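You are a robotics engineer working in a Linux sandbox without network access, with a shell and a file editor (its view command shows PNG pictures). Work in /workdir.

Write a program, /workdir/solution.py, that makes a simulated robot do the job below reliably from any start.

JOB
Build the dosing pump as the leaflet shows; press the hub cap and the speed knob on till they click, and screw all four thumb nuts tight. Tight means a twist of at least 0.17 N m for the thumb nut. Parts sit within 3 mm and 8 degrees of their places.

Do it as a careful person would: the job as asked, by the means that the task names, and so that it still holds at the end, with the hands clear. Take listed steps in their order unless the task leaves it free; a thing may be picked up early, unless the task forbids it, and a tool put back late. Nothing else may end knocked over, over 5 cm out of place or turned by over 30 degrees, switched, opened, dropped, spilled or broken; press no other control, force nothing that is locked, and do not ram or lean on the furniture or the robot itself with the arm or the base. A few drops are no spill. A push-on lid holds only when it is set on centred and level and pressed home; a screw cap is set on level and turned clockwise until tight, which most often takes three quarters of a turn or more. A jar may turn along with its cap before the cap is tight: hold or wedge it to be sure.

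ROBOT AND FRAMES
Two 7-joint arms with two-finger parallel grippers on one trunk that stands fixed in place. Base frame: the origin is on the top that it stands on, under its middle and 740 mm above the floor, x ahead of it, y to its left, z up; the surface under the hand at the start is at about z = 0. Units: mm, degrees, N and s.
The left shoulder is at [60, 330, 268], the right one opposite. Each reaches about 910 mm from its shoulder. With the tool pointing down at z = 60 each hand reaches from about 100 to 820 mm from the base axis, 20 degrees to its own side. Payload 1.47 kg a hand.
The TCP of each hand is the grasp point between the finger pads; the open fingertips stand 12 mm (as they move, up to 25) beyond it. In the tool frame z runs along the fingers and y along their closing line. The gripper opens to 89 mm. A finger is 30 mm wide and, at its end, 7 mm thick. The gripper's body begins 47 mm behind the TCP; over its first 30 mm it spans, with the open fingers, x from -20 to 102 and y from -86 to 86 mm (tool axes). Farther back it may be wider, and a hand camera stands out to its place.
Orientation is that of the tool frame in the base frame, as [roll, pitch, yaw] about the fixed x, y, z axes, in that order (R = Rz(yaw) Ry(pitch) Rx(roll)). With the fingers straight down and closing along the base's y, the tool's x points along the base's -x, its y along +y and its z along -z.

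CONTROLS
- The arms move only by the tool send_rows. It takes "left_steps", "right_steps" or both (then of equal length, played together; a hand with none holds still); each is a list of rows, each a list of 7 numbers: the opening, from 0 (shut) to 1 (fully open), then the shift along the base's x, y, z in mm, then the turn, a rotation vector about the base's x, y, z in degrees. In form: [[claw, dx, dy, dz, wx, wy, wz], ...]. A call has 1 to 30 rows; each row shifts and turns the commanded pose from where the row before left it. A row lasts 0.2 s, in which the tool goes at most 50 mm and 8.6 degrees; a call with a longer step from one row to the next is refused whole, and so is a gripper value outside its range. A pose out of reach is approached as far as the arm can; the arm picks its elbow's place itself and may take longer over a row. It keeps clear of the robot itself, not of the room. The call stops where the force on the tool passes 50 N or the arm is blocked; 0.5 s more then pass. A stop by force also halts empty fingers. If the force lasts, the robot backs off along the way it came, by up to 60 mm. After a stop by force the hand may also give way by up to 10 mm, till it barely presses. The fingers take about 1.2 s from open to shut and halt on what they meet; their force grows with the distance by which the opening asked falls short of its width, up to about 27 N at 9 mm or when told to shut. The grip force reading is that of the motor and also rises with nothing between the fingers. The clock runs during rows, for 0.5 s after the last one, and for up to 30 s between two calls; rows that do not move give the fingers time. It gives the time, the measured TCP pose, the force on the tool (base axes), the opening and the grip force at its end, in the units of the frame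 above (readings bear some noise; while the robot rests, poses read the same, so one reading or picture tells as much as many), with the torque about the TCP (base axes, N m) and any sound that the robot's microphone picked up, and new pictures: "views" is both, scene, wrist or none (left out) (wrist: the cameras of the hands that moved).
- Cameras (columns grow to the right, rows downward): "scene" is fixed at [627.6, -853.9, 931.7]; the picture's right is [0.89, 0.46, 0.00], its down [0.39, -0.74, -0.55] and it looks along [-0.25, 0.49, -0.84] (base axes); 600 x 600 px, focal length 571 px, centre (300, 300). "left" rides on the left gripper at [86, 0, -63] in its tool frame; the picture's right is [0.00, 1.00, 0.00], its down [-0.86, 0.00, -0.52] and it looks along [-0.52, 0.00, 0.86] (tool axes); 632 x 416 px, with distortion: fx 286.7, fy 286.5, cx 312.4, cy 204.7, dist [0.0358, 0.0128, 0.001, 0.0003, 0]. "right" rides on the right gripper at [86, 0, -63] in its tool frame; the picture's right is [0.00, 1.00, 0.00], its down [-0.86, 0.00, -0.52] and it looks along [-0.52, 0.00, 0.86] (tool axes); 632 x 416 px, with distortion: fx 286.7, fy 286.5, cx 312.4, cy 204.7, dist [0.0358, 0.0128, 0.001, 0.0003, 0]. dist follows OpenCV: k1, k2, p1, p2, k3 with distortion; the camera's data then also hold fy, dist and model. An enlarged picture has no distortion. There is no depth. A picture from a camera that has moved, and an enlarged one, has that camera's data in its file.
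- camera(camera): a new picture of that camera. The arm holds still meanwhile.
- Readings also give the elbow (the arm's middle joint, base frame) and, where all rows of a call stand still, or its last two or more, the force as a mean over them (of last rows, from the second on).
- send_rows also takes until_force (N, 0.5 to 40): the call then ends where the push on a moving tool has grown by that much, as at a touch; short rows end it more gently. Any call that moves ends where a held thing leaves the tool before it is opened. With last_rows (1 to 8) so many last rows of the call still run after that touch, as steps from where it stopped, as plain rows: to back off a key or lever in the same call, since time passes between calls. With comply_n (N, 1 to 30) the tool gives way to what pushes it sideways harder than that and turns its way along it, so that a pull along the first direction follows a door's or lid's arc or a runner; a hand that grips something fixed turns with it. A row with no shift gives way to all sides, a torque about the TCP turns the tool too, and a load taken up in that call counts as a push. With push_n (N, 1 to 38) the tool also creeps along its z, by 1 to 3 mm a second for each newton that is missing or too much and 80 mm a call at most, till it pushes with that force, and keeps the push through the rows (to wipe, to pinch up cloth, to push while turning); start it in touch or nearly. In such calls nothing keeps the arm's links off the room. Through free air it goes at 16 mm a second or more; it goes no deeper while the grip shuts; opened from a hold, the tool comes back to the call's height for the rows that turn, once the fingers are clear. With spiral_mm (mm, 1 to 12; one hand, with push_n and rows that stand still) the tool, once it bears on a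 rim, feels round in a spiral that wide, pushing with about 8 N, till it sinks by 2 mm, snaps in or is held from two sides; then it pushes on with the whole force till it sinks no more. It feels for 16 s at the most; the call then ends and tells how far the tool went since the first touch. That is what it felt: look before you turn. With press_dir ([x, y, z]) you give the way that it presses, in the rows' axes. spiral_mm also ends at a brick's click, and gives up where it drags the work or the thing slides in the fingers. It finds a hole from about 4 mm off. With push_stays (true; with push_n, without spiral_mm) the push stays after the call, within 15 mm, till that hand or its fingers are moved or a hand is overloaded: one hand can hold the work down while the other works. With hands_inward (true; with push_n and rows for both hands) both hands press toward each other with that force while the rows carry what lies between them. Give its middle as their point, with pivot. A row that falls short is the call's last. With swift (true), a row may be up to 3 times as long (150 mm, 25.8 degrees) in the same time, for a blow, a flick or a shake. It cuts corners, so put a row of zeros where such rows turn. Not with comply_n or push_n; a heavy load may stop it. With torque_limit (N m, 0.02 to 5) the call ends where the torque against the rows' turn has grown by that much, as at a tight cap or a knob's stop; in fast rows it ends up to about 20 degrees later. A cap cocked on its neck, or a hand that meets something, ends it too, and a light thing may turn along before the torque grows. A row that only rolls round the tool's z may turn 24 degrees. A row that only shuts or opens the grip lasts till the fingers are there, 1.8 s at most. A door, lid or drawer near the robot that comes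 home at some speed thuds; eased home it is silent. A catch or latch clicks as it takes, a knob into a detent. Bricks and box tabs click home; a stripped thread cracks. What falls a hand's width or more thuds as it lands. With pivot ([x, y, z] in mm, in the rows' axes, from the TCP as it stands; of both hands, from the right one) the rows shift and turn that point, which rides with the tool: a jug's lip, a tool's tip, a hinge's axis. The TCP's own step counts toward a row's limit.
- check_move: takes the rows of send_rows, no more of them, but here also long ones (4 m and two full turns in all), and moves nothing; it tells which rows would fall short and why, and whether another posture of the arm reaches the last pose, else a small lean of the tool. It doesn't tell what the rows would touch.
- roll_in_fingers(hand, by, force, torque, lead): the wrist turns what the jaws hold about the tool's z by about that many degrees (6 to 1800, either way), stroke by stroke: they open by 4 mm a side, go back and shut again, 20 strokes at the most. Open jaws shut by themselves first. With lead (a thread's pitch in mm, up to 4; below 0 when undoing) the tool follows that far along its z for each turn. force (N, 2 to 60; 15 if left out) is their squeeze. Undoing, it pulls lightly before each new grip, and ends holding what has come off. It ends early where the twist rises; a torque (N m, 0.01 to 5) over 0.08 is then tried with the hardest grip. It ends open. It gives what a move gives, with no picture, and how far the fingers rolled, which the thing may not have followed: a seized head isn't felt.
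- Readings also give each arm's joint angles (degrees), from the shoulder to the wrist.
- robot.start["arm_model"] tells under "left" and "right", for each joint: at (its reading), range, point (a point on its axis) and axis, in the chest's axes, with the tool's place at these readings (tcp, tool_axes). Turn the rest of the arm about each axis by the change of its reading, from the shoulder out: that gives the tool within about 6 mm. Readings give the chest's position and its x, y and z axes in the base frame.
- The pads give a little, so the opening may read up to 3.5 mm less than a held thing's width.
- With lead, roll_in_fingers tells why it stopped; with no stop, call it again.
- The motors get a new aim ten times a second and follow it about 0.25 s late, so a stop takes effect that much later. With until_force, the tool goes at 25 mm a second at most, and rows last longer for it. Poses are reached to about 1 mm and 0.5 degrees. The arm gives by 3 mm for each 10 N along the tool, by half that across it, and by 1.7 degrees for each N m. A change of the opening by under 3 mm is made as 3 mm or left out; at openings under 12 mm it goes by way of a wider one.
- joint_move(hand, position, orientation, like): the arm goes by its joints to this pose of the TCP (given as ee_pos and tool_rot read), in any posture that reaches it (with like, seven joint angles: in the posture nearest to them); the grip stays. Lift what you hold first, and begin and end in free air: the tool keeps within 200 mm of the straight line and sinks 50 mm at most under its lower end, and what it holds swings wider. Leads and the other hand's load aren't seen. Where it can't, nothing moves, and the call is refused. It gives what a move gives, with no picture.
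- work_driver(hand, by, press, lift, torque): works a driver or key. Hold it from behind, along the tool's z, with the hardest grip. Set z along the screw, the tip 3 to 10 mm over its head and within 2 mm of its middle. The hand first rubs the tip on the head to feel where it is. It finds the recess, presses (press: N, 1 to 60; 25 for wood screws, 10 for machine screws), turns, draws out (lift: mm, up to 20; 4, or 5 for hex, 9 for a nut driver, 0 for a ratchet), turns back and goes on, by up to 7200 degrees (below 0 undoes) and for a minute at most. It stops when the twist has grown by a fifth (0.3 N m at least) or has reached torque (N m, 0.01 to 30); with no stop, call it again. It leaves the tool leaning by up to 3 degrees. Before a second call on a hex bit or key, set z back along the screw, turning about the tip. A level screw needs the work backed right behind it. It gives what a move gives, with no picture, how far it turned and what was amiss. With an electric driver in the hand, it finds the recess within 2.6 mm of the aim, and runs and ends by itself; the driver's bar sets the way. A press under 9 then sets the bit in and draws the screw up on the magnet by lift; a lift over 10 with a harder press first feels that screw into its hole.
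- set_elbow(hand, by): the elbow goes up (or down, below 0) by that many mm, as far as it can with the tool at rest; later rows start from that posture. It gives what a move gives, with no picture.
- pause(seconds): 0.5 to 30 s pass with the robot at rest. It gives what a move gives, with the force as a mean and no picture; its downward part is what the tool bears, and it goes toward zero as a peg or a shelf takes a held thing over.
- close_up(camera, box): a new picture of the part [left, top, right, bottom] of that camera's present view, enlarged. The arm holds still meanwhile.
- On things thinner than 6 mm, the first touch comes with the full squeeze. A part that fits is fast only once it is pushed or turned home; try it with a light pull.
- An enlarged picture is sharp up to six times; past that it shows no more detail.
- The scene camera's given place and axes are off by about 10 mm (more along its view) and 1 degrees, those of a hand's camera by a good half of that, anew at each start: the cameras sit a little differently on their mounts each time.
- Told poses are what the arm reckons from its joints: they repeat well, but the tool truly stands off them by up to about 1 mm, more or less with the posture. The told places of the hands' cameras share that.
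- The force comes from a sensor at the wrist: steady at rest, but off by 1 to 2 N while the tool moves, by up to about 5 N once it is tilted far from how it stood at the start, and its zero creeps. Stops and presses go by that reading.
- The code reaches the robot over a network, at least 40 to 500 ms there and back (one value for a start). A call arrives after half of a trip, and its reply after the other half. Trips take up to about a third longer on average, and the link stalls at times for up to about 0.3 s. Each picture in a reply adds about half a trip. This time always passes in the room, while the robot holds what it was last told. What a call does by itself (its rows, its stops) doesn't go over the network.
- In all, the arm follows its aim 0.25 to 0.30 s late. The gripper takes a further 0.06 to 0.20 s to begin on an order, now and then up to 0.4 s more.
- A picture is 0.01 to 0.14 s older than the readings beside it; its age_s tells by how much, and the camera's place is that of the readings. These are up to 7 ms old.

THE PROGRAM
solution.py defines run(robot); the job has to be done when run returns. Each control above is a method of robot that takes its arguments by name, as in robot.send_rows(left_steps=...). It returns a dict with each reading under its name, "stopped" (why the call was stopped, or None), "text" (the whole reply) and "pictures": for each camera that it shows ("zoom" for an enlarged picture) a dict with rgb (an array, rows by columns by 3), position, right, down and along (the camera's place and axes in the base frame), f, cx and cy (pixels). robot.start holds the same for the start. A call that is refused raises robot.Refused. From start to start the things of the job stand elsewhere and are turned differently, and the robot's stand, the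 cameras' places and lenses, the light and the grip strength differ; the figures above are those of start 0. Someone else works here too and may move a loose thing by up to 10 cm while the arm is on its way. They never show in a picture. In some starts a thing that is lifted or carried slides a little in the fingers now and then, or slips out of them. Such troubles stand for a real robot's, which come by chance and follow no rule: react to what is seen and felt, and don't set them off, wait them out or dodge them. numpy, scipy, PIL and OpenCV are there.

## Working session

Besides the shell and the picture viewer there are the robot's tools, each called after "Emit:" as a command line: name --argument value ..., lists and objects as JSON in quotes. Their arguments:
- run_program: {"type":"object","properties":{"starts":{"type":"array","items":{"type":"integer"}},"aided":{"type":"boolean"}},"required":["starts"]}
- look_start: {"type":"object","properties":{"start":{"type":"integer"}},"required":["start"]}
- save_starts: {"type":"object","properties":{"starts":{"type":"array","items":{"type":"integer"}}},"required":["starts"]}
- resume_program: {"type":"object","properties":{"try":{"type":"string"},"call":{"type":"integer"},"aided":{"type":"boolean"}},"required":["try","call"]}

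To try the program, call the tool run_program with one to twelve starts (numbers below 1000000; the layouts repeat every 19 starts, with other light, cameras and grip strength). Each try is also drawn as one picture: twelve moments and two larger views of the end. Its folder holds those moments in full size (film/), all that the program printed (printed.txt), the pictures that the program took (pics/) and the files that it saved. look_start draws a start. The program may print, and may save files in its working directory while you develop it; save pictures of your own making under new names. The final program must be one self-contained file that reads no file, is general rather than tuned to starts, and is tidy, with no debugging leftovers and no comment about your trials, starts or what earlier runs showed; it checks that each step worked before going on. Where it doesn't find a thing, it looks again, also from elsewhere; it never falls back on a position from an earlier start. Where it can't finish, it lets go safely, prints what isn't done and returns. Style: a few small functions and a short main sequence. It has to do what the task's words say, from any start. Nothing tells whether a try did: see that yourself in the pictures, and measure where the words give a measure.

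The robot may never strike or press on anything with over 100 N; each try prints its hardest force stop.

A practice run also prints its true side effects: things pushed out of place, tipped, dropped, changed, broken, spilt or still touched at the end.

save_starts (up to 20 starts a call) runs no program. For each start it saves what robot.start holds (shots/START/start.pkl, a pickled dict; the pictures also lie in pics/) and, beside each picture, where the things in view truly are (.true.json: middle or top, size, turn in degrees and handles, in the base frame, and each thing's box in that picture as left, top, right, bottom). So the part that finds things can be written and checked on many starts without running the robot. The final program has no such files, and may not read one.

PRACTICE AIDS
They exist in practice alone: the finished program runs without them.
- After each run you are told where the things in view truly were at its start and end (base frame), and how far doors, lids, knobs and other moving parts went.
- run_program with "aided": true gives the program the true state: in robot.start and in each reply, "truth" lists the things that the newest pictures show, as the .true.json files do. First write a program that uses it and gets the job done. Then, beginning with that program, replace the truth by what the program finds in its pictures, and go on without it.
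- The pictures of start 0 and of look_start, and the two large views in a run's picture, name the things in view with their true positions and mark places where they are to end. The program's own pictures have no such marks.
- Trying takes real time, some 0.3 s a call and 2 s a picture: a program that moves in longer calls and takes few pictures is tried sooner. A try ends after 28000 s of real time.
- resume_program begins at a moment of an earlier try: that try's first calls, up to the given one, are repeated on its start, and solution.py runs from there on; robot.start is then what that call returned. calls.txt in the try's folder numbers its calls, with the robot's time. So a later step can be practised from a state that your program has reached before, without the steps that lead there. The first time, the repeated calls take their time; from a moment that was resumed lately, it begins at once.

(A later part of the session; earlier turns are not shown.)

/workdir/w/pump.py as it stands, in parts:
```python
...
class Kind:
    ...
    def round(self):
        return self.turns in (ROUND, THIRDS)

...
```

```bash
cd /workdir && cat src/e_hand.py src/g_bench.py
```

```text
# ---------------------------------------------------------------- the hand

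GAP = 3  # between an open finger and the part
WRIST = 300  # behind the TCP
CLOSE = 125  # nearer than this to its own foot, the arm barely lets the hand come
MAST = 100, 205  # the bearing of the mast from the arm's foot, and the radius at which the wrist passes it
STROKE = 110  # how far a leaning hand can turn close to the arm's foot
PLUMB = 479  # at rest at this radius the upper arm stands plumb, and the shoulder can turn freely under it
SHOULDER = 76, 321  # the radius and height of the place near the shoulder to which the wrist cannot fold


def tool_pose(position, yaw, tilt=0):
    """The fingers point down with the camera behind the yaw's direction; a tilt swings them to its side."""
    return frame(position, yaw * Z) @ frame(turn=(tilt + 180) * Y)


def backed(pose, distance):
    return pose @ at(z=-distance)


def raised(pose, distance):
    return nudged(pose, distance * Z)


def from_foot(pose):
    return norm((pose[:3, 3] - BASE)[:2])


def wrist(pose):
    """Where the wrist is, seen from the arm's foot, and how far it is rolled; 180 is the middle of its range."""
    place = backed(pose, WRIST)[:3, 3] - BASE
    bearing = wrap(heading(place) - 45) + 45  # counted so that no swing leads round behind the foot, off the table
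    return norm(place[:2]), bearing, (heading(pose[:, 1]) - 90 - bearing) % 360


def steep(pose):
    """Whether the fingers are nearer to level than to upright."""
    return pose[2, 2] > -.7


def strain(pose):
    """How awkward a pose is for the arm. A steep tool must point sideways, or the wrist would hang under it."""
    radius, _, roll = wrist(pose)
    fold = np.hypot(radius - SHOULDER[0], backed(pose, WRIST)[2, 3] - SHOULDER[1])
    if min(radius, fold) < 100 or steep(pose) and (radius < 300 or abs(roll - 180) < 70):
        return np.inf
    cramped = max(0, 139 - fold, (190 - radius) / 2) / 7 + max(0, CLOSE - from_foot(pose)) / 3
    return (abs(roll - 180) / 130) ** 6 + cramped + max(0, radius - 700) / 7


def at_rest(pose, radius=420):
    """An upright pose high over the table, on the side of this pose's wrist but away from the trunk."""
    bearing = np.clip(wrist(pose)[1], -45, 50)
    return tool_pose(BASE + polar(radius, bearing, 340), bearing + 180)


def hand_boxes(width):
    """The room that the hand takes as it comes in and opens from this width: ranges of x, of |y| and of z."""
    tip, inner, outer = max(finger_reach(width), finger_reach(width + 2 * GAP)), width / 2, width / 2 + GAP
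    finger = [(15, 7.5, 0), (8.5, 14, 8), (14, 20, 37), (14, 33, 49), (7, 50, 58)]
    body = [(-20, 20, 0, 52, -220, -47), (0, 102, 0, 24, -220, -47), (-42, 42, 0, 55, -220, -77),
            (-58, 0, 0, 24, -220, -81), (-64, 0, 0, 24, -220, -96), (-58, 58, 0, 58, -380, -210)]
    return [(-half, half, inner, outer + thick, -220, tip - back) for half, thick, back in finger] + body


def clearance(points, pose, boxes, ahead=0):
    """The least sideways gap between the points and the hand as it goes that far ahead along its z."""
    corners = [(x, side * y, z) for *xs, _, y, _, z in boxes for x in xs for side in (-1, 1)]
    if apply(pose, corners)[:, 2].min() < 0:
        return -1
    x, y, z = apply(inv(pose), points).T
    near = (abs(x) < 130) & (abs(y) < 120)
    x, y, z = x[near], abs(y[near]), z[near]
    return min(np.max([x0 - x, x - x1, y0 - y, y - y1], axis=0)[(z > z0) & (z < z1 + ahead)].min(initial=25)
               for x0, x1, y0, y1, z0, z1 in boxes)


def swing(start, goal, height, ramp=.25, spacing=22):
    """Poses from start to goal in which the wrist goes round the arm's foot, and the tool by way of a height."""
    first, last = np.array(wrist(start)), np.array(wrist(goal))
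    _, sweep, roll = last - first
    tipping = turn_between(start, nudged(goal, turn=-(sweep + roll) * Z))
    haste = 2.5 if steep(start) else 1
    turning = abs(sweep + roll) + norm(tipping) * haste
    steps = max(norm((goal - start)[:3, 3]) + 2 * abs(sweep), 5 * turning) / spacing
    stages = np.array([(0, start[2, 3]), (ramp, height), (1 - ramp, height), (1, goal[2, 3])])
    radii, path = [(0, first[0]), (1, last[0])], []
    if (first[1] - MAST[0]) * (last[1] - MAST[0]) < 0:
        radii[1:1] = sorted((np.clip((MAST[0] + side - first[1]) / sweep, .1, .9), MAST[1]) for side in (-15, 15))
    for a, b in zip(stages, stages[1:]):
        count = int(np.ceil(norm((b - a) * (steps, 1 / spacing))))
        for share, z in np.linspace(a, b, count + 1)[1:]:
            tipped = nudged(start, turn=tipping * min(share * haste, 1))
            pose = nudged(tipped, turn=(sweep + roll) * share * Z)
            place = BASE + polar(np.interp(share, *zip(*radii)), first[1] + sweep * share)
            pose[:3, 3] = (place + WRIST * pose[:3, 2]) * (1, 1, 0) + z * Z
            path.append(pose)
    return path[:-1] + [goal]


class Hand:
    """The right hand and its camera. Its pose is as measured; rows go on from its aim."""

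    def __init__(self, robot):
        self.robot, self.claw, self.mount, self.aim, self.clicks = robot, 1., np.eye(4), np.eye(4), 0
        self.read(robot.start)
        self.aim, self.idle, self.lens = self.pose, self.force, robot.start['pictures']['right']
        self.camera = inv(self.pose) @ told_pose(self.lens)

    def read(self, reply):
        """Takes in a reply. A small miss of the aim is mostly the arm's jitter; a large one means it has moved."""
        self.pose = frame(reply['right_ee_pos'])
        self.pose[:3, :3] = Rotation.from_euler('xyz', reply['right_tool_rot'], degrees=True).as_matrix()
        self.width, self.force, self.joints = (reply[f'right_{name}'] for name in ('width', 'ft_force', 'joint angles'))
        self.twist = reply['right_wrist_torque'][2]
        self.clicks += any(sound in str(reply.get('heard')) for sound in ('snap', 'click'))
        miss = move_between(self.aim, self.pose)
        self.aim = nudged(self.aim, *np.split(miss * np.where(abs(miss) > 1.2, 1, .25), 2))
        return reply['stopped']

    def call(self, control, **arguments):
        try:
            return getattr(self.robot, control)(**arguments)
        except self.robot.Refused as refusal:
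            raise Trouble(f'the robot refused a move: {refusal}') from refusal

    def rows(self, path, step, turn):
        rows = []
        for start, end in zip([self.aim] + path, path):
            move = move_between(start, end)
            count = int(max(norm(move[:3]) / step, norm(move[3:]) / turn)) + 1
            rows += [[self.claw, *(move / count).tolist()]] * count
        return rows

    def send(self, rows, **options):
        """Plays the rows; gives the reason if they were stopped."""
        for first in range(0, len(rows), 30):
            for row in rows[first:first + 30]:
                self.aim = nudged(self.aim, row[1:4], row[4:])
            stopped = self.read(self.call('send_rows', right_steps=rows[first:first + 30], **options))
            if stopped and 'left the tool' in stopped:
                raise Trouble('the part has slipped out of the fingers')
            if stopped:
                return stopped
        return None

    def stay(self, count, **options):
        return self.send([[self.claw] + [0.] * 6] * count, **options)

    def follow(self, path, step=48):
        stopped = self.send(self.rows(path, step, 8.4))
        if not stopped and 1.5 < abs(move_between(self.pose, path[-1])).max() < 12:
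            stopped = self.send(self.rows(path[-1:], step, 8.4))
        if stopped or abs(move_between(self.pose, path[-1])).max() > 5:
            raise Trouble(f'the arm {stopped or "fell short"}')
        self.idle = self.force

    def lift(self, distance):
        """Goes straight up, or back along the fingers if they reach in toward the arm's foot."""
        back = backed if self.aim[2, 0] < -.1 and from_foot(self.aim) < 300 else raised
        self.follow([back(self.aim, distance / 4), back(self.aim, distance)], 20)

    def feel(self, goal, step, force):
        """Goes straight to the goal, or until it meets something, and eases off; gives the distance left."""
        stopped = self.send(self.rows([goal], step, 1.5), until_force=force)
        left = norm(self.pose[:3, 3] - goal[:3, 3])
        if not stopped and left > 1.5 and norm(self.force) > 3:
            self.aim = goal
            self.send(self.rows([self.pose], 10, 1.5))
        return left

    def sink(self, z, step, force):
        """Feels straight down to a height; gives the height that is left."""
        self.feel(raised(self.aim, z - self.aim[2, 3]), step, force)
        return self.pose[2, 3] - z

    def ease_in(self, z, force):
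        """Presses down toward a height and gives way to where a chamfer pushes it; tells whether it got there."""
        for _ in range(4):
            if self.pose[2, 3] > z:
                self.stay(4, push_n=force)
            if self.pose[2, 3] > z:
                aside = np.subtract(self.force, self.idle) * (1, 1, 0)
                self.send([[self.claw, *(aside * .6 / max(norm(aside), 1)).tolist(), 0., 0., 0.]])
        return self.pose[2, 3] <= z

    def grip(self, width):
        self.claw = float(np.clip(width / 88.8, 0, 1))
        self.stay(2)

    def roll(self, turns, torque):
        """Screws down what is between the fingers; gives the turns that were made, and whether it has come tight."""
        done, tight = 0, False
        while turns - done > .1 and not tight:
            by = min(turns - done, 5) * 360
            reply = self.call('roll_in_fingers', hand='right', by=by, force=20, torque=torque, lead=PITCH)
            self.read(reply)
            self.aim, self.claw = self.pose, self.width / 88.8
            done, tight = done + reply['fingers rolled'] / 360, 'rose to the torque' in reply['text']
            if reply['fingers rolled'] < 20:
                break
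        return done, tight

    def wind(self, width, lowest, torque):
        """Does the same in leaning strokes, for where the wrist has no room to roll upright."""
        place, snug = self.pose[:3, 3], False
        for stroke in range(32):
            tcp = np.append(place[:2], max(place[2] - stroke * PITCH * STROKE / 360, lowest) + 2)
            start = tool_pose(tcp, heading(place - BASE) + 180 + STROKE / 2, -10)
            self.grip(width + 8)
            self.follow([start])
            self.grip(0 if snug else width - 6)
            for turned in np.arange(1, STROKE / 2, 1.5) if snug else ():
                self.send(self.rows([nudged(start, turn=-turned * Z)], 10, 8))
                if self.twist > torque:
                    self.grip(width + 8)
                    return True
            snug = not snug and self.send(self.rows([nudged(start, turn=-STROKE * Z)], 10, 8), torque_limit=torque / 2)
        self.grip(width + 8)
        return False

    def glide(self, path, step=48):
        """Follows a swing in stages and raises the elbow after each; tells whether the arm ends in a plain posture."""
        path = path[::-2][::-1]
        while path:
            near = sum(abs(wrist(pose)[1] - wrist(path[0])[1]) < 80 for pose in path)
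            count = 2 if abs(self.joints[2]) > 40 else near
            self.follow(path[:count], step)
            path = path[count:]
            if abs(self.joints[2]) > 25:
                with suppress(Trouble):
                    self.read(self.call('set_elbow', hand='right', by=200))
        return abs(self.joints[2]) < 80 and not (steep(self.pose) and self.joints[5] < 10)

    def unwind(self):
        """Goes up and takes a plain posture, in which the wrist can roll far either way."""
        plumb, rest = at_rest(self.pose, PLUMB), at_rest(self.pose, PLUMB - 19)
        with suppress(Trouble):
            self.lift(max(300 - self.pose[2, 3], 0))
        with suppress(Trouble):
            if self.pose[2, 3] > 180:
                self.glide(swing(self.aim, plumb, plumb[2, 3]))
        with suppress(Trouble):
            angles = Rotation.from_matrix(rest[:3, :3]).as_euler('xyz', degrees=True)
            self.read(self.call('joint_move', hand='right', position=rest[:3, 3].tolist(), orientation=angles.tolist(),
                                like=[float(wrist(rest)[1]), -4, 0, 103, 0, 81, 0]))
        self.aim = self.pose

    def reaches(self, path, onward):
        rows = self.rows([*path[::-1 - len(path) // 25][::-1], *onward], 2000, 170)
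        return 'short' not in self.call('check_move', right_steps=rows)['text']

    def foresee(self, pose, screens=()):
        """The view that the camera would have from this pose of the tool."""
        return View(self.lens, pose @ self.camera @ self.mount, screens)

    def look(self, point=None, radius=None, screens=()):
        """A new picture, enlarged around a point if one is given."""
        if point is None:
            picture = self.call('camera', camera='right')['pictures']['right']
        else:
            whole = self.foresee(self.pose)
            half = np.clip(radius / whole.pixel(point), 36, 200)
            middle = np.clip(whole.project(point), half, whole.size - half)
            area = [int(value) for value in (*(middle - half), *(middle + half))]
            picture = self.call('close_up', camera='right', box=area)['pictures']['zoom']
        return View(picture, told_pose(picture) @ self.mount, [(fingers(round(self.width)), self.pose), *screens])


def park_left_arm(robot):
    place, rows = np.array(robot.start['left_ee_pos'], float), []
    for goal in (np.array([*place[:2], max(place[2], 400)]), np.array([230, 170, 560])):
        count = int(norm(goal - place) / 45) + 1
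        rows += [[1., *((goal - place) / count).tolist(), 0., 0., 0.]] * count
        place = goal
    robot.send_rows(left_steps=rows)



# ---------------------------------------------------------------- the bench: what stands where, and moving among it

class Bench:
    """The things on the table as far as they are known, and the hand that works among them."""

    def __init__(self, robot):
        self.hand = Hand(robot)
        self.room = [Thing(TRUNK, at()), Thing(ARM_FOOT, frame(BASE)), Thing(WALL, TABLE)]
        self.boards, self.loose = [], []
        self.pump = {}  # the motor, under None, and the part of each finished step
        self.held, self.hold = None, None  # the thing in the fingers and its pose in the tool's frame
        self.rest = None  # the attitude in which the held thing can be set down
        self.last_seen = None  # where the thing last handled should be
        self.misses = []  # poses of the tool at which a grip came to nothing
        self.views, self.balance = [], np.ones(3)

    def lacks(self, kind):
        return sum(thing.kind is kind for thing in self.loose + list(self.pump.values())) < kind.count

    def seat(self, step):
        return self.pump[step.on].pose @ step.seat

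    def shift_pump(self, pose):
        change = pose @ inv(self.pump[None].pose)
        for thing in self.pump.values():
            thing.pose = change @ thing.pose

    def screens(self, *without):
        things = self.room + self.boards + self.loose + list(self.pump.values())
        return [(thing.shape, thing.pose) for thing in things if thing not in without]

    def obstacles(self, *without):
        return np.vstack([apply(pose, skin) for shape, pose in self.screens(*without) for skin in shape.skins])

    def ground(self, point):
        """The level of the table, a board or the pump under a point."""
        points = self.obstacles(*self.room, *self.loose)
        return points[norm((points - point)[:, :2], axis=1) < 7, 2].max(initial=0)

    def look(self, shape, pose, margin, *without):
        """An enlarged view of a shape that is expected at this pose."""
        screens = self.screens(*without)
        if self.held and self.held not in without:
            screens.append((self.held.shape, self.hand.pose @ self.hold))
        return self.hand.look(apply(pose, shape.middle), shape.radius + margin, screens)

    def sight(self, pose, point, *without):
        """How much of the space round a point the camera would see from this pose of the tool."""
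        return self.hand.foresee(pose, self.screens(*without)).shows(point + circle(9)).mean()

    def route(self, goal, *onward):
        """The lowest free path to the goal, if the arm can follow it and go on to further poses; or None."""
        start, points, boxes = self.hand.aim, self.obstacles(), hand_boxes(self.hand.width)
        if self.held:
            x, y, z = apply(self.hold, self.held.shape.corners).T
            boxes.append((x.min(), x.max(), 0, abs(y).max(), -220, z.max()))
        least = min(12, *(clearance(points, pose, boxes, 15) - 1 for pose in (start, goal)))
        low, high = sorted((start[2, 3], goal[2, 3]))
        lowest = max(low if self.held else high, 70 + max(part[-1] for part in boxes))
        paths = (swing(start, goal, height, ramp) for height in np.arange(lowest, max(high, 380) + 1, 35)
                 for ramp in (.25, .5 if height < high else 0))
        free = (path for path in paths if all(clearance(points, pose, boxes, 15) > least for pose in path))
        return next((path for path in itertools.islice(free, 3) if self.hand.reaches(path, onward)), None)

    def go(self, path):
        """Follows a route; tells whether the arm ends in a sound posture."""
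        if not path:
            raise OutOfReach('there is no free way')
        return self.hand.glide(path, 25 if self.held else 48)

    def travel(self, goals):
        """Goes to the first of the goals to which there is a way. The tool tips steeply only from a plain posture."""
        path = next(filter(None, map(self.route, goals)), None)
        if path and steep(path[-1]) and not steep(self.hand.aim):
            self.travel([at_rest(path[-1])])
        elif self.go(path):
            return
        self.hand.unwind()
        if not self.go(self.route(path[-1])):
            raise Trouble('the arm has got into an awkward posture')

    def face(self, point, distance, roll=180, tilt=0):
        """Brings the camera to bear on a point, with a roll and a tilt as near to these as give a free view."""
        outward, points, boxes = heading(point - BASE), self.obstacles(), hand_boxes(self.hand.width)
        options = []
        for r, t, extra in itertools.product(range(30, 331, 30), (-20, 0, 20, 40), (0, 60, 120)):
            pose = backed(tool_pose(point, outward + r, t), distance + extra)
            options.append((abs(r - roll) / 60 + abs(t - tilt) / 20 + extra / 40 + strain(pose), pose))
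        free = (option for option in cheapest(options) if clearance(points, option[1], boxes, 20) > 15)
        judged = [(cost - 5 * self.sight(pose, point), pose) for cost, pose in itertools.islice(free, 40)]
        self.travel(pose for _, pose in cheapest(judged)[:12])
```

```bash
cd /workdir && cat > solution.py <<'EOF'
import numpy as np, json
from PIL import Image
def show(r, tag):
    print(tag, 'pos', np.round(r['right_ee_pos'],1), 'rot', np.round(r['right_tool_rot'],1), 'w', r['right_width'], 'F', r['right_ft_force'], 'J', r.get('right_joint angles'))
    t = r.get('truth')
    if t:
        items = t if isinstance(t, list) else [x for v in t.values() for x in (v if isinstance(v, list) else [v])]
        for it in items:
            s = json.dumps(it, default=str)
            if 'cap' in s: print('   ', s[:400])
def run(robot):
    show(robot.start, 'start')
    r = robot.camera(camera='right'); show(r, 'right')
    r = robot.camera(camera='scene'); show(r, 'scene')
    for k in range(6):
        w = max(r['right_width'] - 6, 0) / 88.8
        r = robot.send_rows(right_steps=[[w,0,0,0,0,0,0]], views='wrist'); show(r, 'close %d' % k)
        print(r['text'][:300])
EOF
```

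```text
(no output)
```

Emit:
resume_program --try "059_start285" --call 326 --aided true

```text
start 285: the program crashed; ended at 535 s after 1 calls; force stops 0; side effects: none; picture: runs/060_start285/film.png
truly, at the start (base frame, mm): pump motor middle [307.0, -331.0, 69.0], turned -59.0 degrees; thrust washer middle [318.0, -79.0, 22.0], turned -48.0 degrees; drive disc middle [221.0, 29.0, 25.0], turned -48.0 degrees; roller pin middle [169.0, -18.0, 22.0], turned -48.0 degrees; roller middle [297.0, 39.0, 10.0], turned -30.0 degrees; roller pin middle [202.0, -55.0, 22.0], turned -48.0 degrees; roller middle [409.0, -272.0, 10.0], turned 71.0 degrees; roller pin middle [235.0, -92.0, 22.0], turned -48.0 degrees; roller middle [417.0, -180.0, 10.0], turned -148.0 degrees; keeper disc middle [271.0, -27.0, 24.0], turned -48.0 degrees; track housing middle [534.0, -311.0, 28.0], turned -115.0 degrees; inlet fitting middle [509.0, -541.0, 15.0], turned -129.0 degrees; outlet fitting middle [733.0, -569.0, 15.0], turned 27.0 degrees; pump cover middle [666.0, -399.0, 30.0], turned -41.0 degrees; speed knob middle [456.0, -390.0, 9.0], turned 128.0 degrees; thumb nut middle [783.0, -539.0, 8.0], turned -49.0 degrees
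truly, at the end (base frame, mm): pump motor middle [307.0, -331.0, 69.0], turned -59.0 degrees; drive disc middle [292.0, -305.0, 70.0], turned -179.0 degrees; roller middle [293.0, -327.0, 85.0], turned 161.0 degrees; roller middle [274.0, -295.0, 85.0], turned 152.0 degrees; keeper disc middle [292.0, -306.0, 98.0], turned -59.0 degrees; track housing middle [534.0, -311.0, 28.0], turned -115.0 degrees; inlet fitting middle [509.0, -541.0, 15.0], turned -129.0 degrees; outlet fitting middle [733.0, -569.0, 15.0], turned 27.0 degrees; pump cover middle [666.0, -399.0, 30.0], turned -41.0 degrees; speed knob middle [456.0, -390.0, 9.0], turned 128.0 degrees; thumb nut middle [783.0, -539.0, 8.0], turned -49.0 degrees; thumb nut middle [721.0, -302.0, 8.0], turned 100.0 degrees; thumb nut middle [385.0, -474.0, 8.0], turned 130.0 degrees; thumb nut middle [543.0, -588.0, 8.0], turned -179.0 degrees; rotor parts board middle [230.0, -63.0, 10.0], turned -48.0 degrees
start pos [ 149.5 -265.2   30. ] rot [179.9  22.2  29.9] w 28.1 F [0.7, -0.5, 0.2] J [22.4, -31.0, 16.4, 180.7, 12.9, 52.4, -4.9]
Traceback (most recent call last):
  File "solution.py", line 13, in run
    r = robot.camera(camera='right'); show(r, 'right')
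                                      ~~~~^^^^^^^^^^^^
  File "solution.py", line 4, in show
    print(tag, 'pos', np.round(r['right_ee_pos'],1), 'rot', np.round(r['right_tool_rot'],1), 'w', r['right_width'], 'F', r['right_ft_force'], 'J', r.get('right_joint angles'))
                               ~^^^^^^^^^^^^^^^^
KeyError: 'right_ee_pos'
```

```bash
cd /workdir && cat > solution.py <<'EOF'
import numpy as np, json
from PIL import Image
def show(r, tag):
    if 'right_ee_pos' in r:
        print(tag, 'pos', np.round(r['right_ee_pos'],1), 'rot', np.round(r['right_tool_rot'],1), 'w', r['right_width'], 'F', r['right_ft_force'], 'J', r.get('right_joint angles'), r.get('heard'))
    t = r.get('truth')
    if t:
        items = t if isinstance(t, list) else [x for v in t.values() for x in (v if isinstance(v, list) else [v])]
        for it in items:
            s = json.dumps(it, default=str)
            if 'cap' in s: print('   ', tag, s[:400])
def run(robot):
    show(robot.start, 'start')
    r = robot.camera(camera='right'); show(r, 'right')
    r = robot.camera(camera='scene'); show(r, 'scene')
    r = robot.send_rows(right_steps=[[0,0,0,0,0,0,0]]*2, views='wrist'); show(r, 'closed')
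    print(r['text'][:600])
    r = robot.send_rows(right_steps=[[0,8,5,20,0,0,0]]*3, views='both'); show(r, 'up')
    r = robot.send_rows(right_steps=[[0,8,5,20,0,0,0]]*3, views='both'); show(r, 'up')
EOF
```

```text
(no output)
```

Emit:
resume_program --try "059_start285" --call 326 --aided true

```text
start 285: the program ran to its end; ended at 541 s after 5 calls; force stops 0; side effects: none; picture: runs/061_start285/film.png
truly, at the start (base frame, mm): pump motor middle [307.0, -331.0, 69.0], turned -59.0 degrees; thrust washer middle [318.0, -79.0, 22.0], turned -48.0 degrees; drive disc middle [221.0, 29.0, 25.0], turned -48.0 degrees; roller pin middle [169.0, -18.0, 22.0], turned -48.0 degrees; roller middle [297.0, 39.0, 10.0], turned -30.0 degrees; roller pin middle [202.0, -55.0, 22.0], turned -48.0 degrees; roller middle [409.0, -272.0, 10.0], turned 71.0 degrees; roller pin middle [235.0, -92.0, 22.0], turned -48.0 degrees; roller middle [417.0, -180.0, 10.0], turned -148.0 degrees; keeper disc middle [271.0, -27.0, 24.0], turned -48.0 degrees; track housing middle [534.0, -311.0, 28.0], turned -115.0 degrees; inlet fitting middle [509.0, -541.0, 15.0], turned -129.0 degrees; outlet fitting middle [733.0, -569.0, 15.0], turned 27.0 degrees; pump cover middle [666.0, -399.0, 30.0], turned -41.0 degrees; speed knob middle [456.0, -390.0, 9.0], turned 128.0 degrees; thumb nut middle [783.0, -539.0, 8.0], turned -49.0 degrees
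truly, at the end (base frame, mm): pump motor middle [307.0, -331.0, 69.0], turned -59.0 degrees; drive disc middle [292.0, -305.0, 70.0], turned -179.0 degrees; roller pin middle [310.0, -295.0, 87.0], turned -78.0 degrees; roller middle [310.0, -295.0, 85.0], turned -106.0 degrees; roller pin middle [274.0, -295.0, 87.0], turned -138.0 degrees; roller pin middle [292.0, -327.0, 87.0], turned -33.0 degrees; roller middle [274.0, -295.0, 85.0], turned 152.0 degrees; keeper disc middle [292.0, -306.0, 98.0], turned -59.0 degrees; track housing middle [534.0, -311.0, 28.0], turned -115.0 degrees; inlet fitting middle [509.0, -541.0, 15.0], turned -129.0 degrees; outlet fitting middle [733.0, -569.0, 15.0], turned 27.0 degrees; pump cover middle [666.0, -399.0, 30.0], turned -41.0 degrees; hub cap middle [57.0, -303.0, 7.0], turned 64.0 degrees; speed knob middle [456.0, -390.0, 9.0], turned 128.0 degrees; thumb nut middle [783.0, -539.0, 8.0], turned -49.0 degrees; thumb nut middle [721.0, -302.0, 8.0], turned 100.0 degrees
start pos [ 149.5 -265.2   30. ] rot [179.9  22.2  29.9] w 28.1 F [0.7, -0.5, 0.2] J [22.4, -31.0, 16.4, 180.7, 12.9, 52.4, -4.9] None
    start {"name": "hub cap", "centre": [57.0, -303.0, 7.0], "size": [22.0, 22.0, 13.0], "yaw": 64.0, "tilt": 0, "foot_top_z": [0.0, 13.0]}
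    right {"name": "hub cap", "centre": [57.0, -303.0, 7.0], "size": [22.0, 22.0, 13.0], "yaw": 64.0, "tilt": 0, "foot_top_z": [0.0, 13.0]}
    scene {"name": "hub cap", "centre": [57.0, -303.0, 7.0], "size": [22.0, 22.0, 13.0], "yaw": 64.0, "tilt": 0, "foot_top_z": [0.0, 13.0]}
closed pos [ 149.7 -264.7   30.1] rot [179.9  22.1  29.9] w 0.0 F [0.7, -0.1, 0.2] J [22.5, -31.0, 16.4, 180.6, 12.9, 52.4, -4.9] None
    closed {"name": "hub cap", "centre": [57.0, -303.0, 7.0], "size": [22.0, 22.0, 13.0], "yaw": 64.0, "tilt": 0, "foot_top_z": [0.0, 13.0]}
time: 536.9
left_ee_pos: [229.9, 169.9, 560.2]
left_tool_rot: [-180.0, -0.1, 180.0]
left_ft_force: [1.3, -0.3, 0.0]
left_mean force: [1.31, -0.47, 0.07]
left_wrist_torque: [0.06, 0.2, 0.0]
left_width: 88.8
left_grasp_force: 0.0
left_joint angles: [20.1, -27.7, 11.2, 83.0, 6.3, 124.2, -146.5]
left_elbow: [-29.1, 352.0, 551.1]
right_ee_pos: [149.7, -264.7, 30.1]
right_tool_rot: [179.9, 22.1, 29.9]
right_ft_force: [0.7, -0.1, 0.2]
right_mean force: [0.67, -0.17, 0.2]
right_wrist_torque: [0.03, 0.1, -0.02]
right_width: 0.0
right_grasp_force: 22.7
right_joint angles: [22.5, -31.0, 16.4, 180.6, 12.9
up pos [ 174.  -250.    90.3] rot [179.9  22.1  29.9] w 0.0 F [0.5, -0.8, 0.1] J [20.9, -38.5, 14.5, 171.9, 9.9, 68.4, -4.8] None
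    up {"name": "hub cap", "centre": [57.0, -303.0, 7.0], "size": [22.0, 22.0, 13.0], "yaw": 64.0, "tilt": 0, "foot_top_z": [0.0, 13.0]}
up pos [ 197. -234.  150.] rot [179.9  22.2  29.9] w 0.0 F [0.4, -0.7, 0.2] J [19.7, -38.9, 13.3, 161.3, 7.9, 79.3, -4.3] None
    up {"name": "hub cap", "centre": [57.0, -303.0, 7.0], "size": [22.0, 22.0, 13.0], "yaw": 64.0, "tilt": 0, "foot_top_z": [0.0, 13.0]}
```

```bash
cd /workdir && ls runs/061_start285/pics; grep -n "ARM_FOOT\|^TRUNK\|^BASE" src/c_models.py src/a_geometry.py; python3 w/mont.py /tmp/m.png 2 1 $(ls runs/061_start285/pics/*right.png | tail -4)
```

```text
369_right.json
369_right.png
370_scene.json
370_scene.png
371_right.json
371_right.png
372_right.json
372_right.png
372_scene.json
372_scene.png
373_right.json
373_right.png
373_scene.json
373_scene.png
src/c_models.py:71:BASE = np.array([60., -330., 0.])  # the right arm's foot
src/c_models.py:73:TRUNK = Shape([lathe((52, 0), (52, 95)), box((-120, 73), (-30, 30), (90, 112)), lathe((20, 100), (14, 700))], spacing=6)
src/c_models.py:74:ARM_FOOT = Shape([lathe((65, 0), (65, 12)), lathe((48, 12), (48, 170)), box((-100, 0), (-30, 30), (0, 80))], spacing=6)
```

View /tmp/m.png

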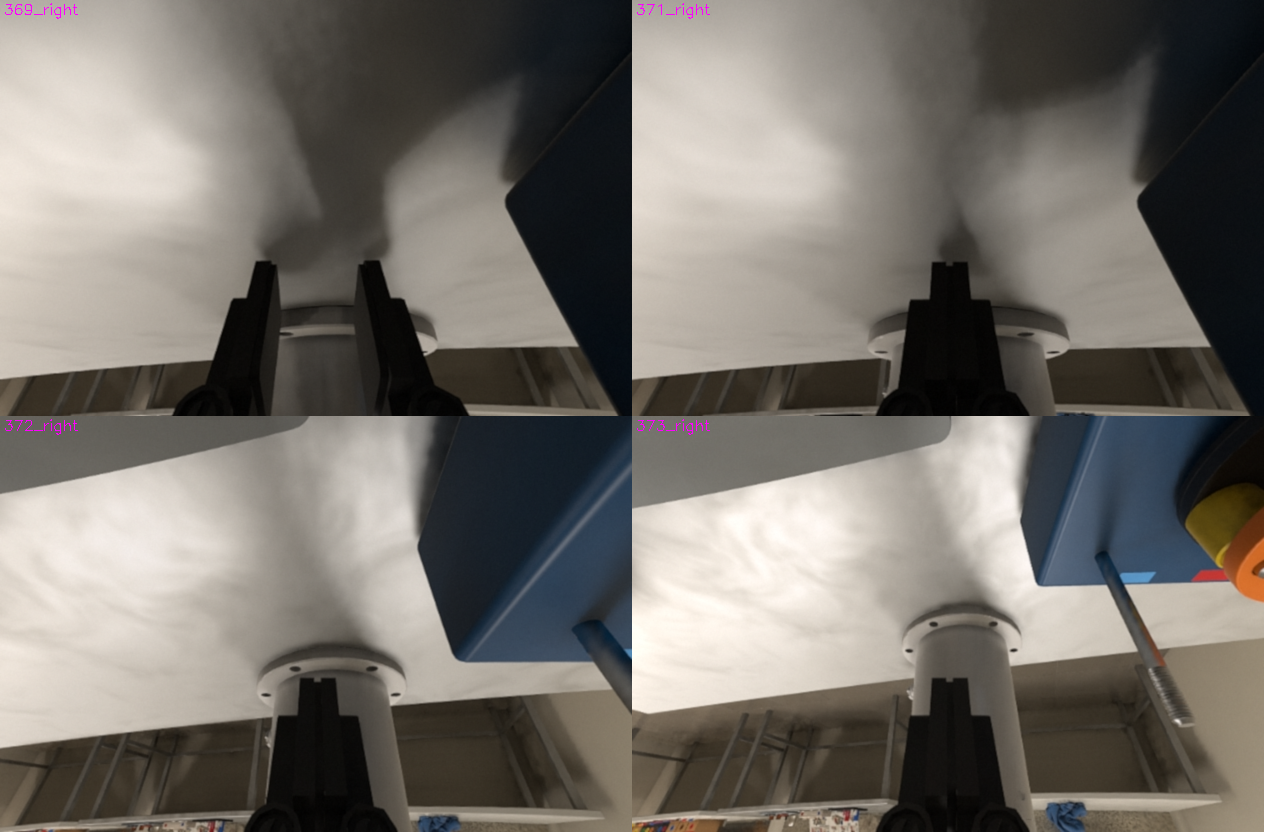

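```bash
cd /workdir && cp w/pump_059.py solution.py && cat w/lg.sh && cat w/mk.py && cat w/full.py && ls runs/058_start267 | head -40
```

```text
#!/bin/bash
# usage: lg.sh run from-pattern to-pattern
awk "/$2/{f=1} f{print} f&&/$3/{if(n++>=${4:-0})exit}" runs/$1/log.txt | sed "s/np.float64//g; s/{'hand': 'right', 'position'.*}//; s/send_rows //; s/'until_force'/uf/; s/ T \[[^]]*\]//; s/no clear posture.*//; s/ \+[0-9]*r\]/]/" | cut -c1-${W:-190}
import sys
src,first,last=sys.argv[1:4]
open('/workdir/solution.py','w').write(f'''import sys; sys.path.insert(0,'/workdir/w')
from dev import *
def run(robot):
    robot=setup(robot)
    def main():
        b,S.calls,S.n=load('/workdir/runs/{src}/cp_{first if first!="0" else "stock"}.pkl'); b.hand.aim=getattr(b.hand,'aim',b.hand.pose); b.hand.read(robot.start)
        for i,st in list(enumerate(P.STEPS))[{first}:{last}]:
            log('=== STEP',i,st.kind.name); P.mount(b,st); checkpoint(b,i+1)
    guarded(main)
''')
import subprocess; print(subprocess.run(f'grep "CHECKPOINT {first if first!="0" else "stock"} " /workdir/runs/{src}/log.txt',shell=True,capture_output=True,text=True).stdout)
import sys
quick='quick' in sys.argv; measure='measure' in sys.argv
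open('/workdir/solution.py','w').write(f'''import sys; sys.path.insert(0,'/workdir/w')
from dev import *
def run(robot):
    robot=setup(robot); S.limit=3500; S.maxshort=1500
    if {quick}:
        for st in P.STEPS:
            if st.fasten is P.screw: st.fasten=None
    m=P.mount; t=P.take_stock
    def mount(b,st):
        i=P.STEPS.index(st); log('=== STEP',i,st.kind.name); m(b,st); checkpoint(b,i+1); S.done=i
    def stock(b): S.b=b; t(b); checkpoint(b,'stock')
    P.mount=mount; P.take_stock=stock; S.done=-1
    def main():
        P.run(robot)
        if {measure} and S.done==18:
            b=S.b; h=b.hand
            for st in P.STEPS[14:18]:
                h.feel(P.hover(b,b.pump[st],6,25),5,6); h.grip(0); out=[]; y0=P.heading(h.pose[:,0])
                for k in range(14):
                    r=robot.send_rows(right_steps=[[0,0,0,0,0,0,-1.2]]); h.read(r); tq=r['right_wrist_torque'][2]
                    out.append((round(P.wrap(y0-P.heading(h.pose[:,0])),1),tq))
                    if abs(tq-0)>.21: break
                log('TWIST',out); h.aim=h.pose; h.grip(31); h.lift(60)
            h.unwind()
    guarded(main)
''')
calls.txt
cp_1.pkl
cp_10.pkl
cp_11.pkl
cp_12.pkl
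cp_13.pkl
cp_14.pkl
cp_15.pkl
cp_16.pkl
cp_17.pkl
cp_18.pkl
cp_19.pkl
cp_2.pkl
cp_3.pkl
cp_4.pkl
cp_5.pkl
cp_6.pkl
cp_7.pkl
cp_8.pkl
cp_9.pkl
cp_stock.pkl
film
film.png
fit001.jpg
fit002.jpg
fit003.jpg
fit004.jpg
fit005.jpg
fit006.jpg
fit007.jpg
fit008.jpg
fit009.jpg
fit010.jpg
fit011.jpg
fit012.jpg
fit013.jpg
fit014.jpg
fit015.jpg
fit016.jpg
fit017.jpg
```

```bash
cd /workdir && grep -n "roll_in\|room\|body" runs/058_start267/log.txt | cut -c1-330 | head -40
```

```text
620:[ 655  1164s 1676r]   roll_in_fingers n=0 {'hand': 'right', 'by': 1800, 'force': 20, 'torque': 0.24, 'lead': 1} [ 294.4 -296.7  158.5] w 37.7 F [0.7 0.5 0.1] T [-0.08  0.1   0.02] J [-33. -57.  39. 164.  34.  71. 168.] fingers rolled: 1090.0 | strokes: 7
621:[ 656  1225s 1781r]   roll_in_fingers n=0 {'hand': 'right', 'by': 1800, 'force': 20, 'torque': 0.24, 'lead': 1} [ 294.5 -296.8  154.5] w 35.6 F [0.9 0.7 0.2] T [-0.13  0.13 -0.01] J [-32. -57.  39. 165.  35.  69. 169.] fingers rolled: 900.0 | strokes: 6
622:[ 657  1260s 1850r]   roll_in_fingers n=0 {'hand': 'right', 'by': np.float64(1478.5687982623858), 'force': 20, 'torque': 0.24, 'lead': 1} [ 294.9 -296.8  154. ] w 35.6 F [0.9 0.1 0.1] T [-0.03  0.14  0.  ] J [  9. -46.  -1. 167.  -0.  59.   4.] fingers rolled: 219.0 | strokes: 4 | stopped: the twist at the wrist rose to the 
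649:[ 692  1372s 2029r]   roll_in_fingers n=0 {'hand': 'right', 'by': 1800, 'force': 20, 'torque': 0.24, 'lead': 1} [ 360.8 -388.6  158.4] w 38.0 F [1.2 0.4 0. ] T [-0.07  0.17  0.01] J [-63. -41.  49. 153.  36.  62. 175.] fingers rolled: 1070.0 | strokes: 7
650:[ 693  1435s 2138r]   roll_in_fingers n=0 {'hand': 'right', 'by': 1800, 'force': 20, 'torque': 0.24, 'lead': 1} [ 360.9 -388.7  155.7] w 38.0 F [ 0.9  0.4 -0.2] T [-0.07  0.12  0.01] J [-64. -42.  50. 153.  36.  62. 175.] fingers rolled: 900.0 | strokes: 6
651:[ 694  1470s 2204r]   roll_in_fingers n=0 {'hand': 'right', 'by': np.float64(1405.2874763758625), 'force': 20, 'torque': 0.24, 'lead': 1} [ 360.5 -388.7  154.7] w 37.2 F [1.1 0.5 0.1] T [-0.08  0.16  0.02] J [-33. -29.  21. 155.  14.  53.  61.] fingers rolled: 197.0 | strokes: 4 | stopped: the twist at the wrist rose to the 
678:[ 729  1582s 2366r]   roll_in_fingers n=0 {'hand': 'right', 'by': 1800, 'force': 20, 'torque': 0.24, 'lead': 1} [ 282. -375.  157.] w 35.1 F [0.7 0.4 0. ] T [-0.08  0.09  0.01] J [-42. -55.  30. 166.  26.  68. 141.] fingers rolled: 1030.0 | strokes: 7
679:[ 730  1644s 2486r]   roll_in_fingers n=0 {'hand': 'right', 'by': 1800, 'force': 20, 'torque': 0.24, 'lead': 1} [ 281.  -374.6  153.5] w 35.1 F [0.8 0.4 0.1] T [-0.06  0.11  0.  ] J [-75. -83.  54. 163.  53.  94. 175.] fingers rolled: 961.0 | strokes: 6
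680:[ 731  1646s 2492r]   roll_in_fingers n=0 {'hand': 'right', 'by': np.float64(1388.5509263319323), 'force': 20, 'torque': 0.24, 'lead': 1} [ 281.  -374.6  153.5] w 23.1 F [0.8 0.3 0.1] T [-0.07  0.11  0.  ] J [-75. -83.  54. 163.  53.  94. 175.] fingers rolled: 0.0 | strokes: 0 | stopped: the wrist has no room to roll
682:[ 736  1655s 2500r]   send_rows n=30 {} [ 354.7 -389.   339.5] w 31.2 F [ 0.6  0.6 -0.1] T [-0.11  0.09  0.  ] OOR: row 10 (row 10: the arm would meet the robot's body; short by 5.0 mm and 3.0 degrees)
683:[ 737  1656s 2501r]   send_rows n=2 {} [ 354.6 -388.9  339.5] w 31.2 F [ 0.6  0.7 -0.2] T [-0.11  0.08  0.  ] OOR: row 1 (row 1: the arm would meet the robot's body; short by 8.0 mm and 4.0 degrees)
692:[ 751  1691s 2549r]   roll_in_fingers n=0 {'hand': 'right', 'by': np.float64(1209.0336597698224), 'force': 20, 'torque': 0.24, 'lead': 1} [ 281.1 -374.5  153.4] w 35.6 F [ 1.   0.4 -0.3] T [-0.08  0.14  0.  ] J [-42. -55.  30. 167.  27.  67. 126.] fingers rolled: 188.0 | strokes: 3 | stopped: the twist at the wrist rose to t
719:[ 786  1805s 2689r]   roll_in_fingers n=0 {'hand': 'right', 'by': 1800, 'force': 20, 'torque': 0.24, 'lead': 1} [ 373.  -309.2  157.9] w 37.7 F [ 0.9  0.6 -0.3] T [-0.1   0.13  0.01] J [-50. -40.  51. 152.  35.  62. 175.] fingers rolled: 1100.0 | strokes: 7
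720:[ 787  1868s 2857r]   roll_in_fingers n=0 {'hand': 'right', 'by': 1800, 'force': 20, 'torque': 0.24, 'lead': 1} [ 373.  -309.5  154.7] w 37.2 F [ 1.   0.5 -0.5] T [-0.09  0.14  0.01] J [-49. -39.  50. 152.  35.  60. 175.] fingers rolled: 900.0 | strokes: 6
721:[ 788  1894s 2951r]   roll_in_fingers n=0 {'hand': 'right', 'by': np.float64(1333.8022810632435), 'force': 20, 'torque': 0.24, 'lead': 1} [ 373.1 -309.4  154.4] w 36.4 F [ 1.   0.2 -0.5] T [-0.04  0.14  0.  ] J [-36. -32.  38. 154.  25.  55. 131.] fingers rolled: 147.0 | strokes: 3 | stopped: the twist at the wrist rose to t
```

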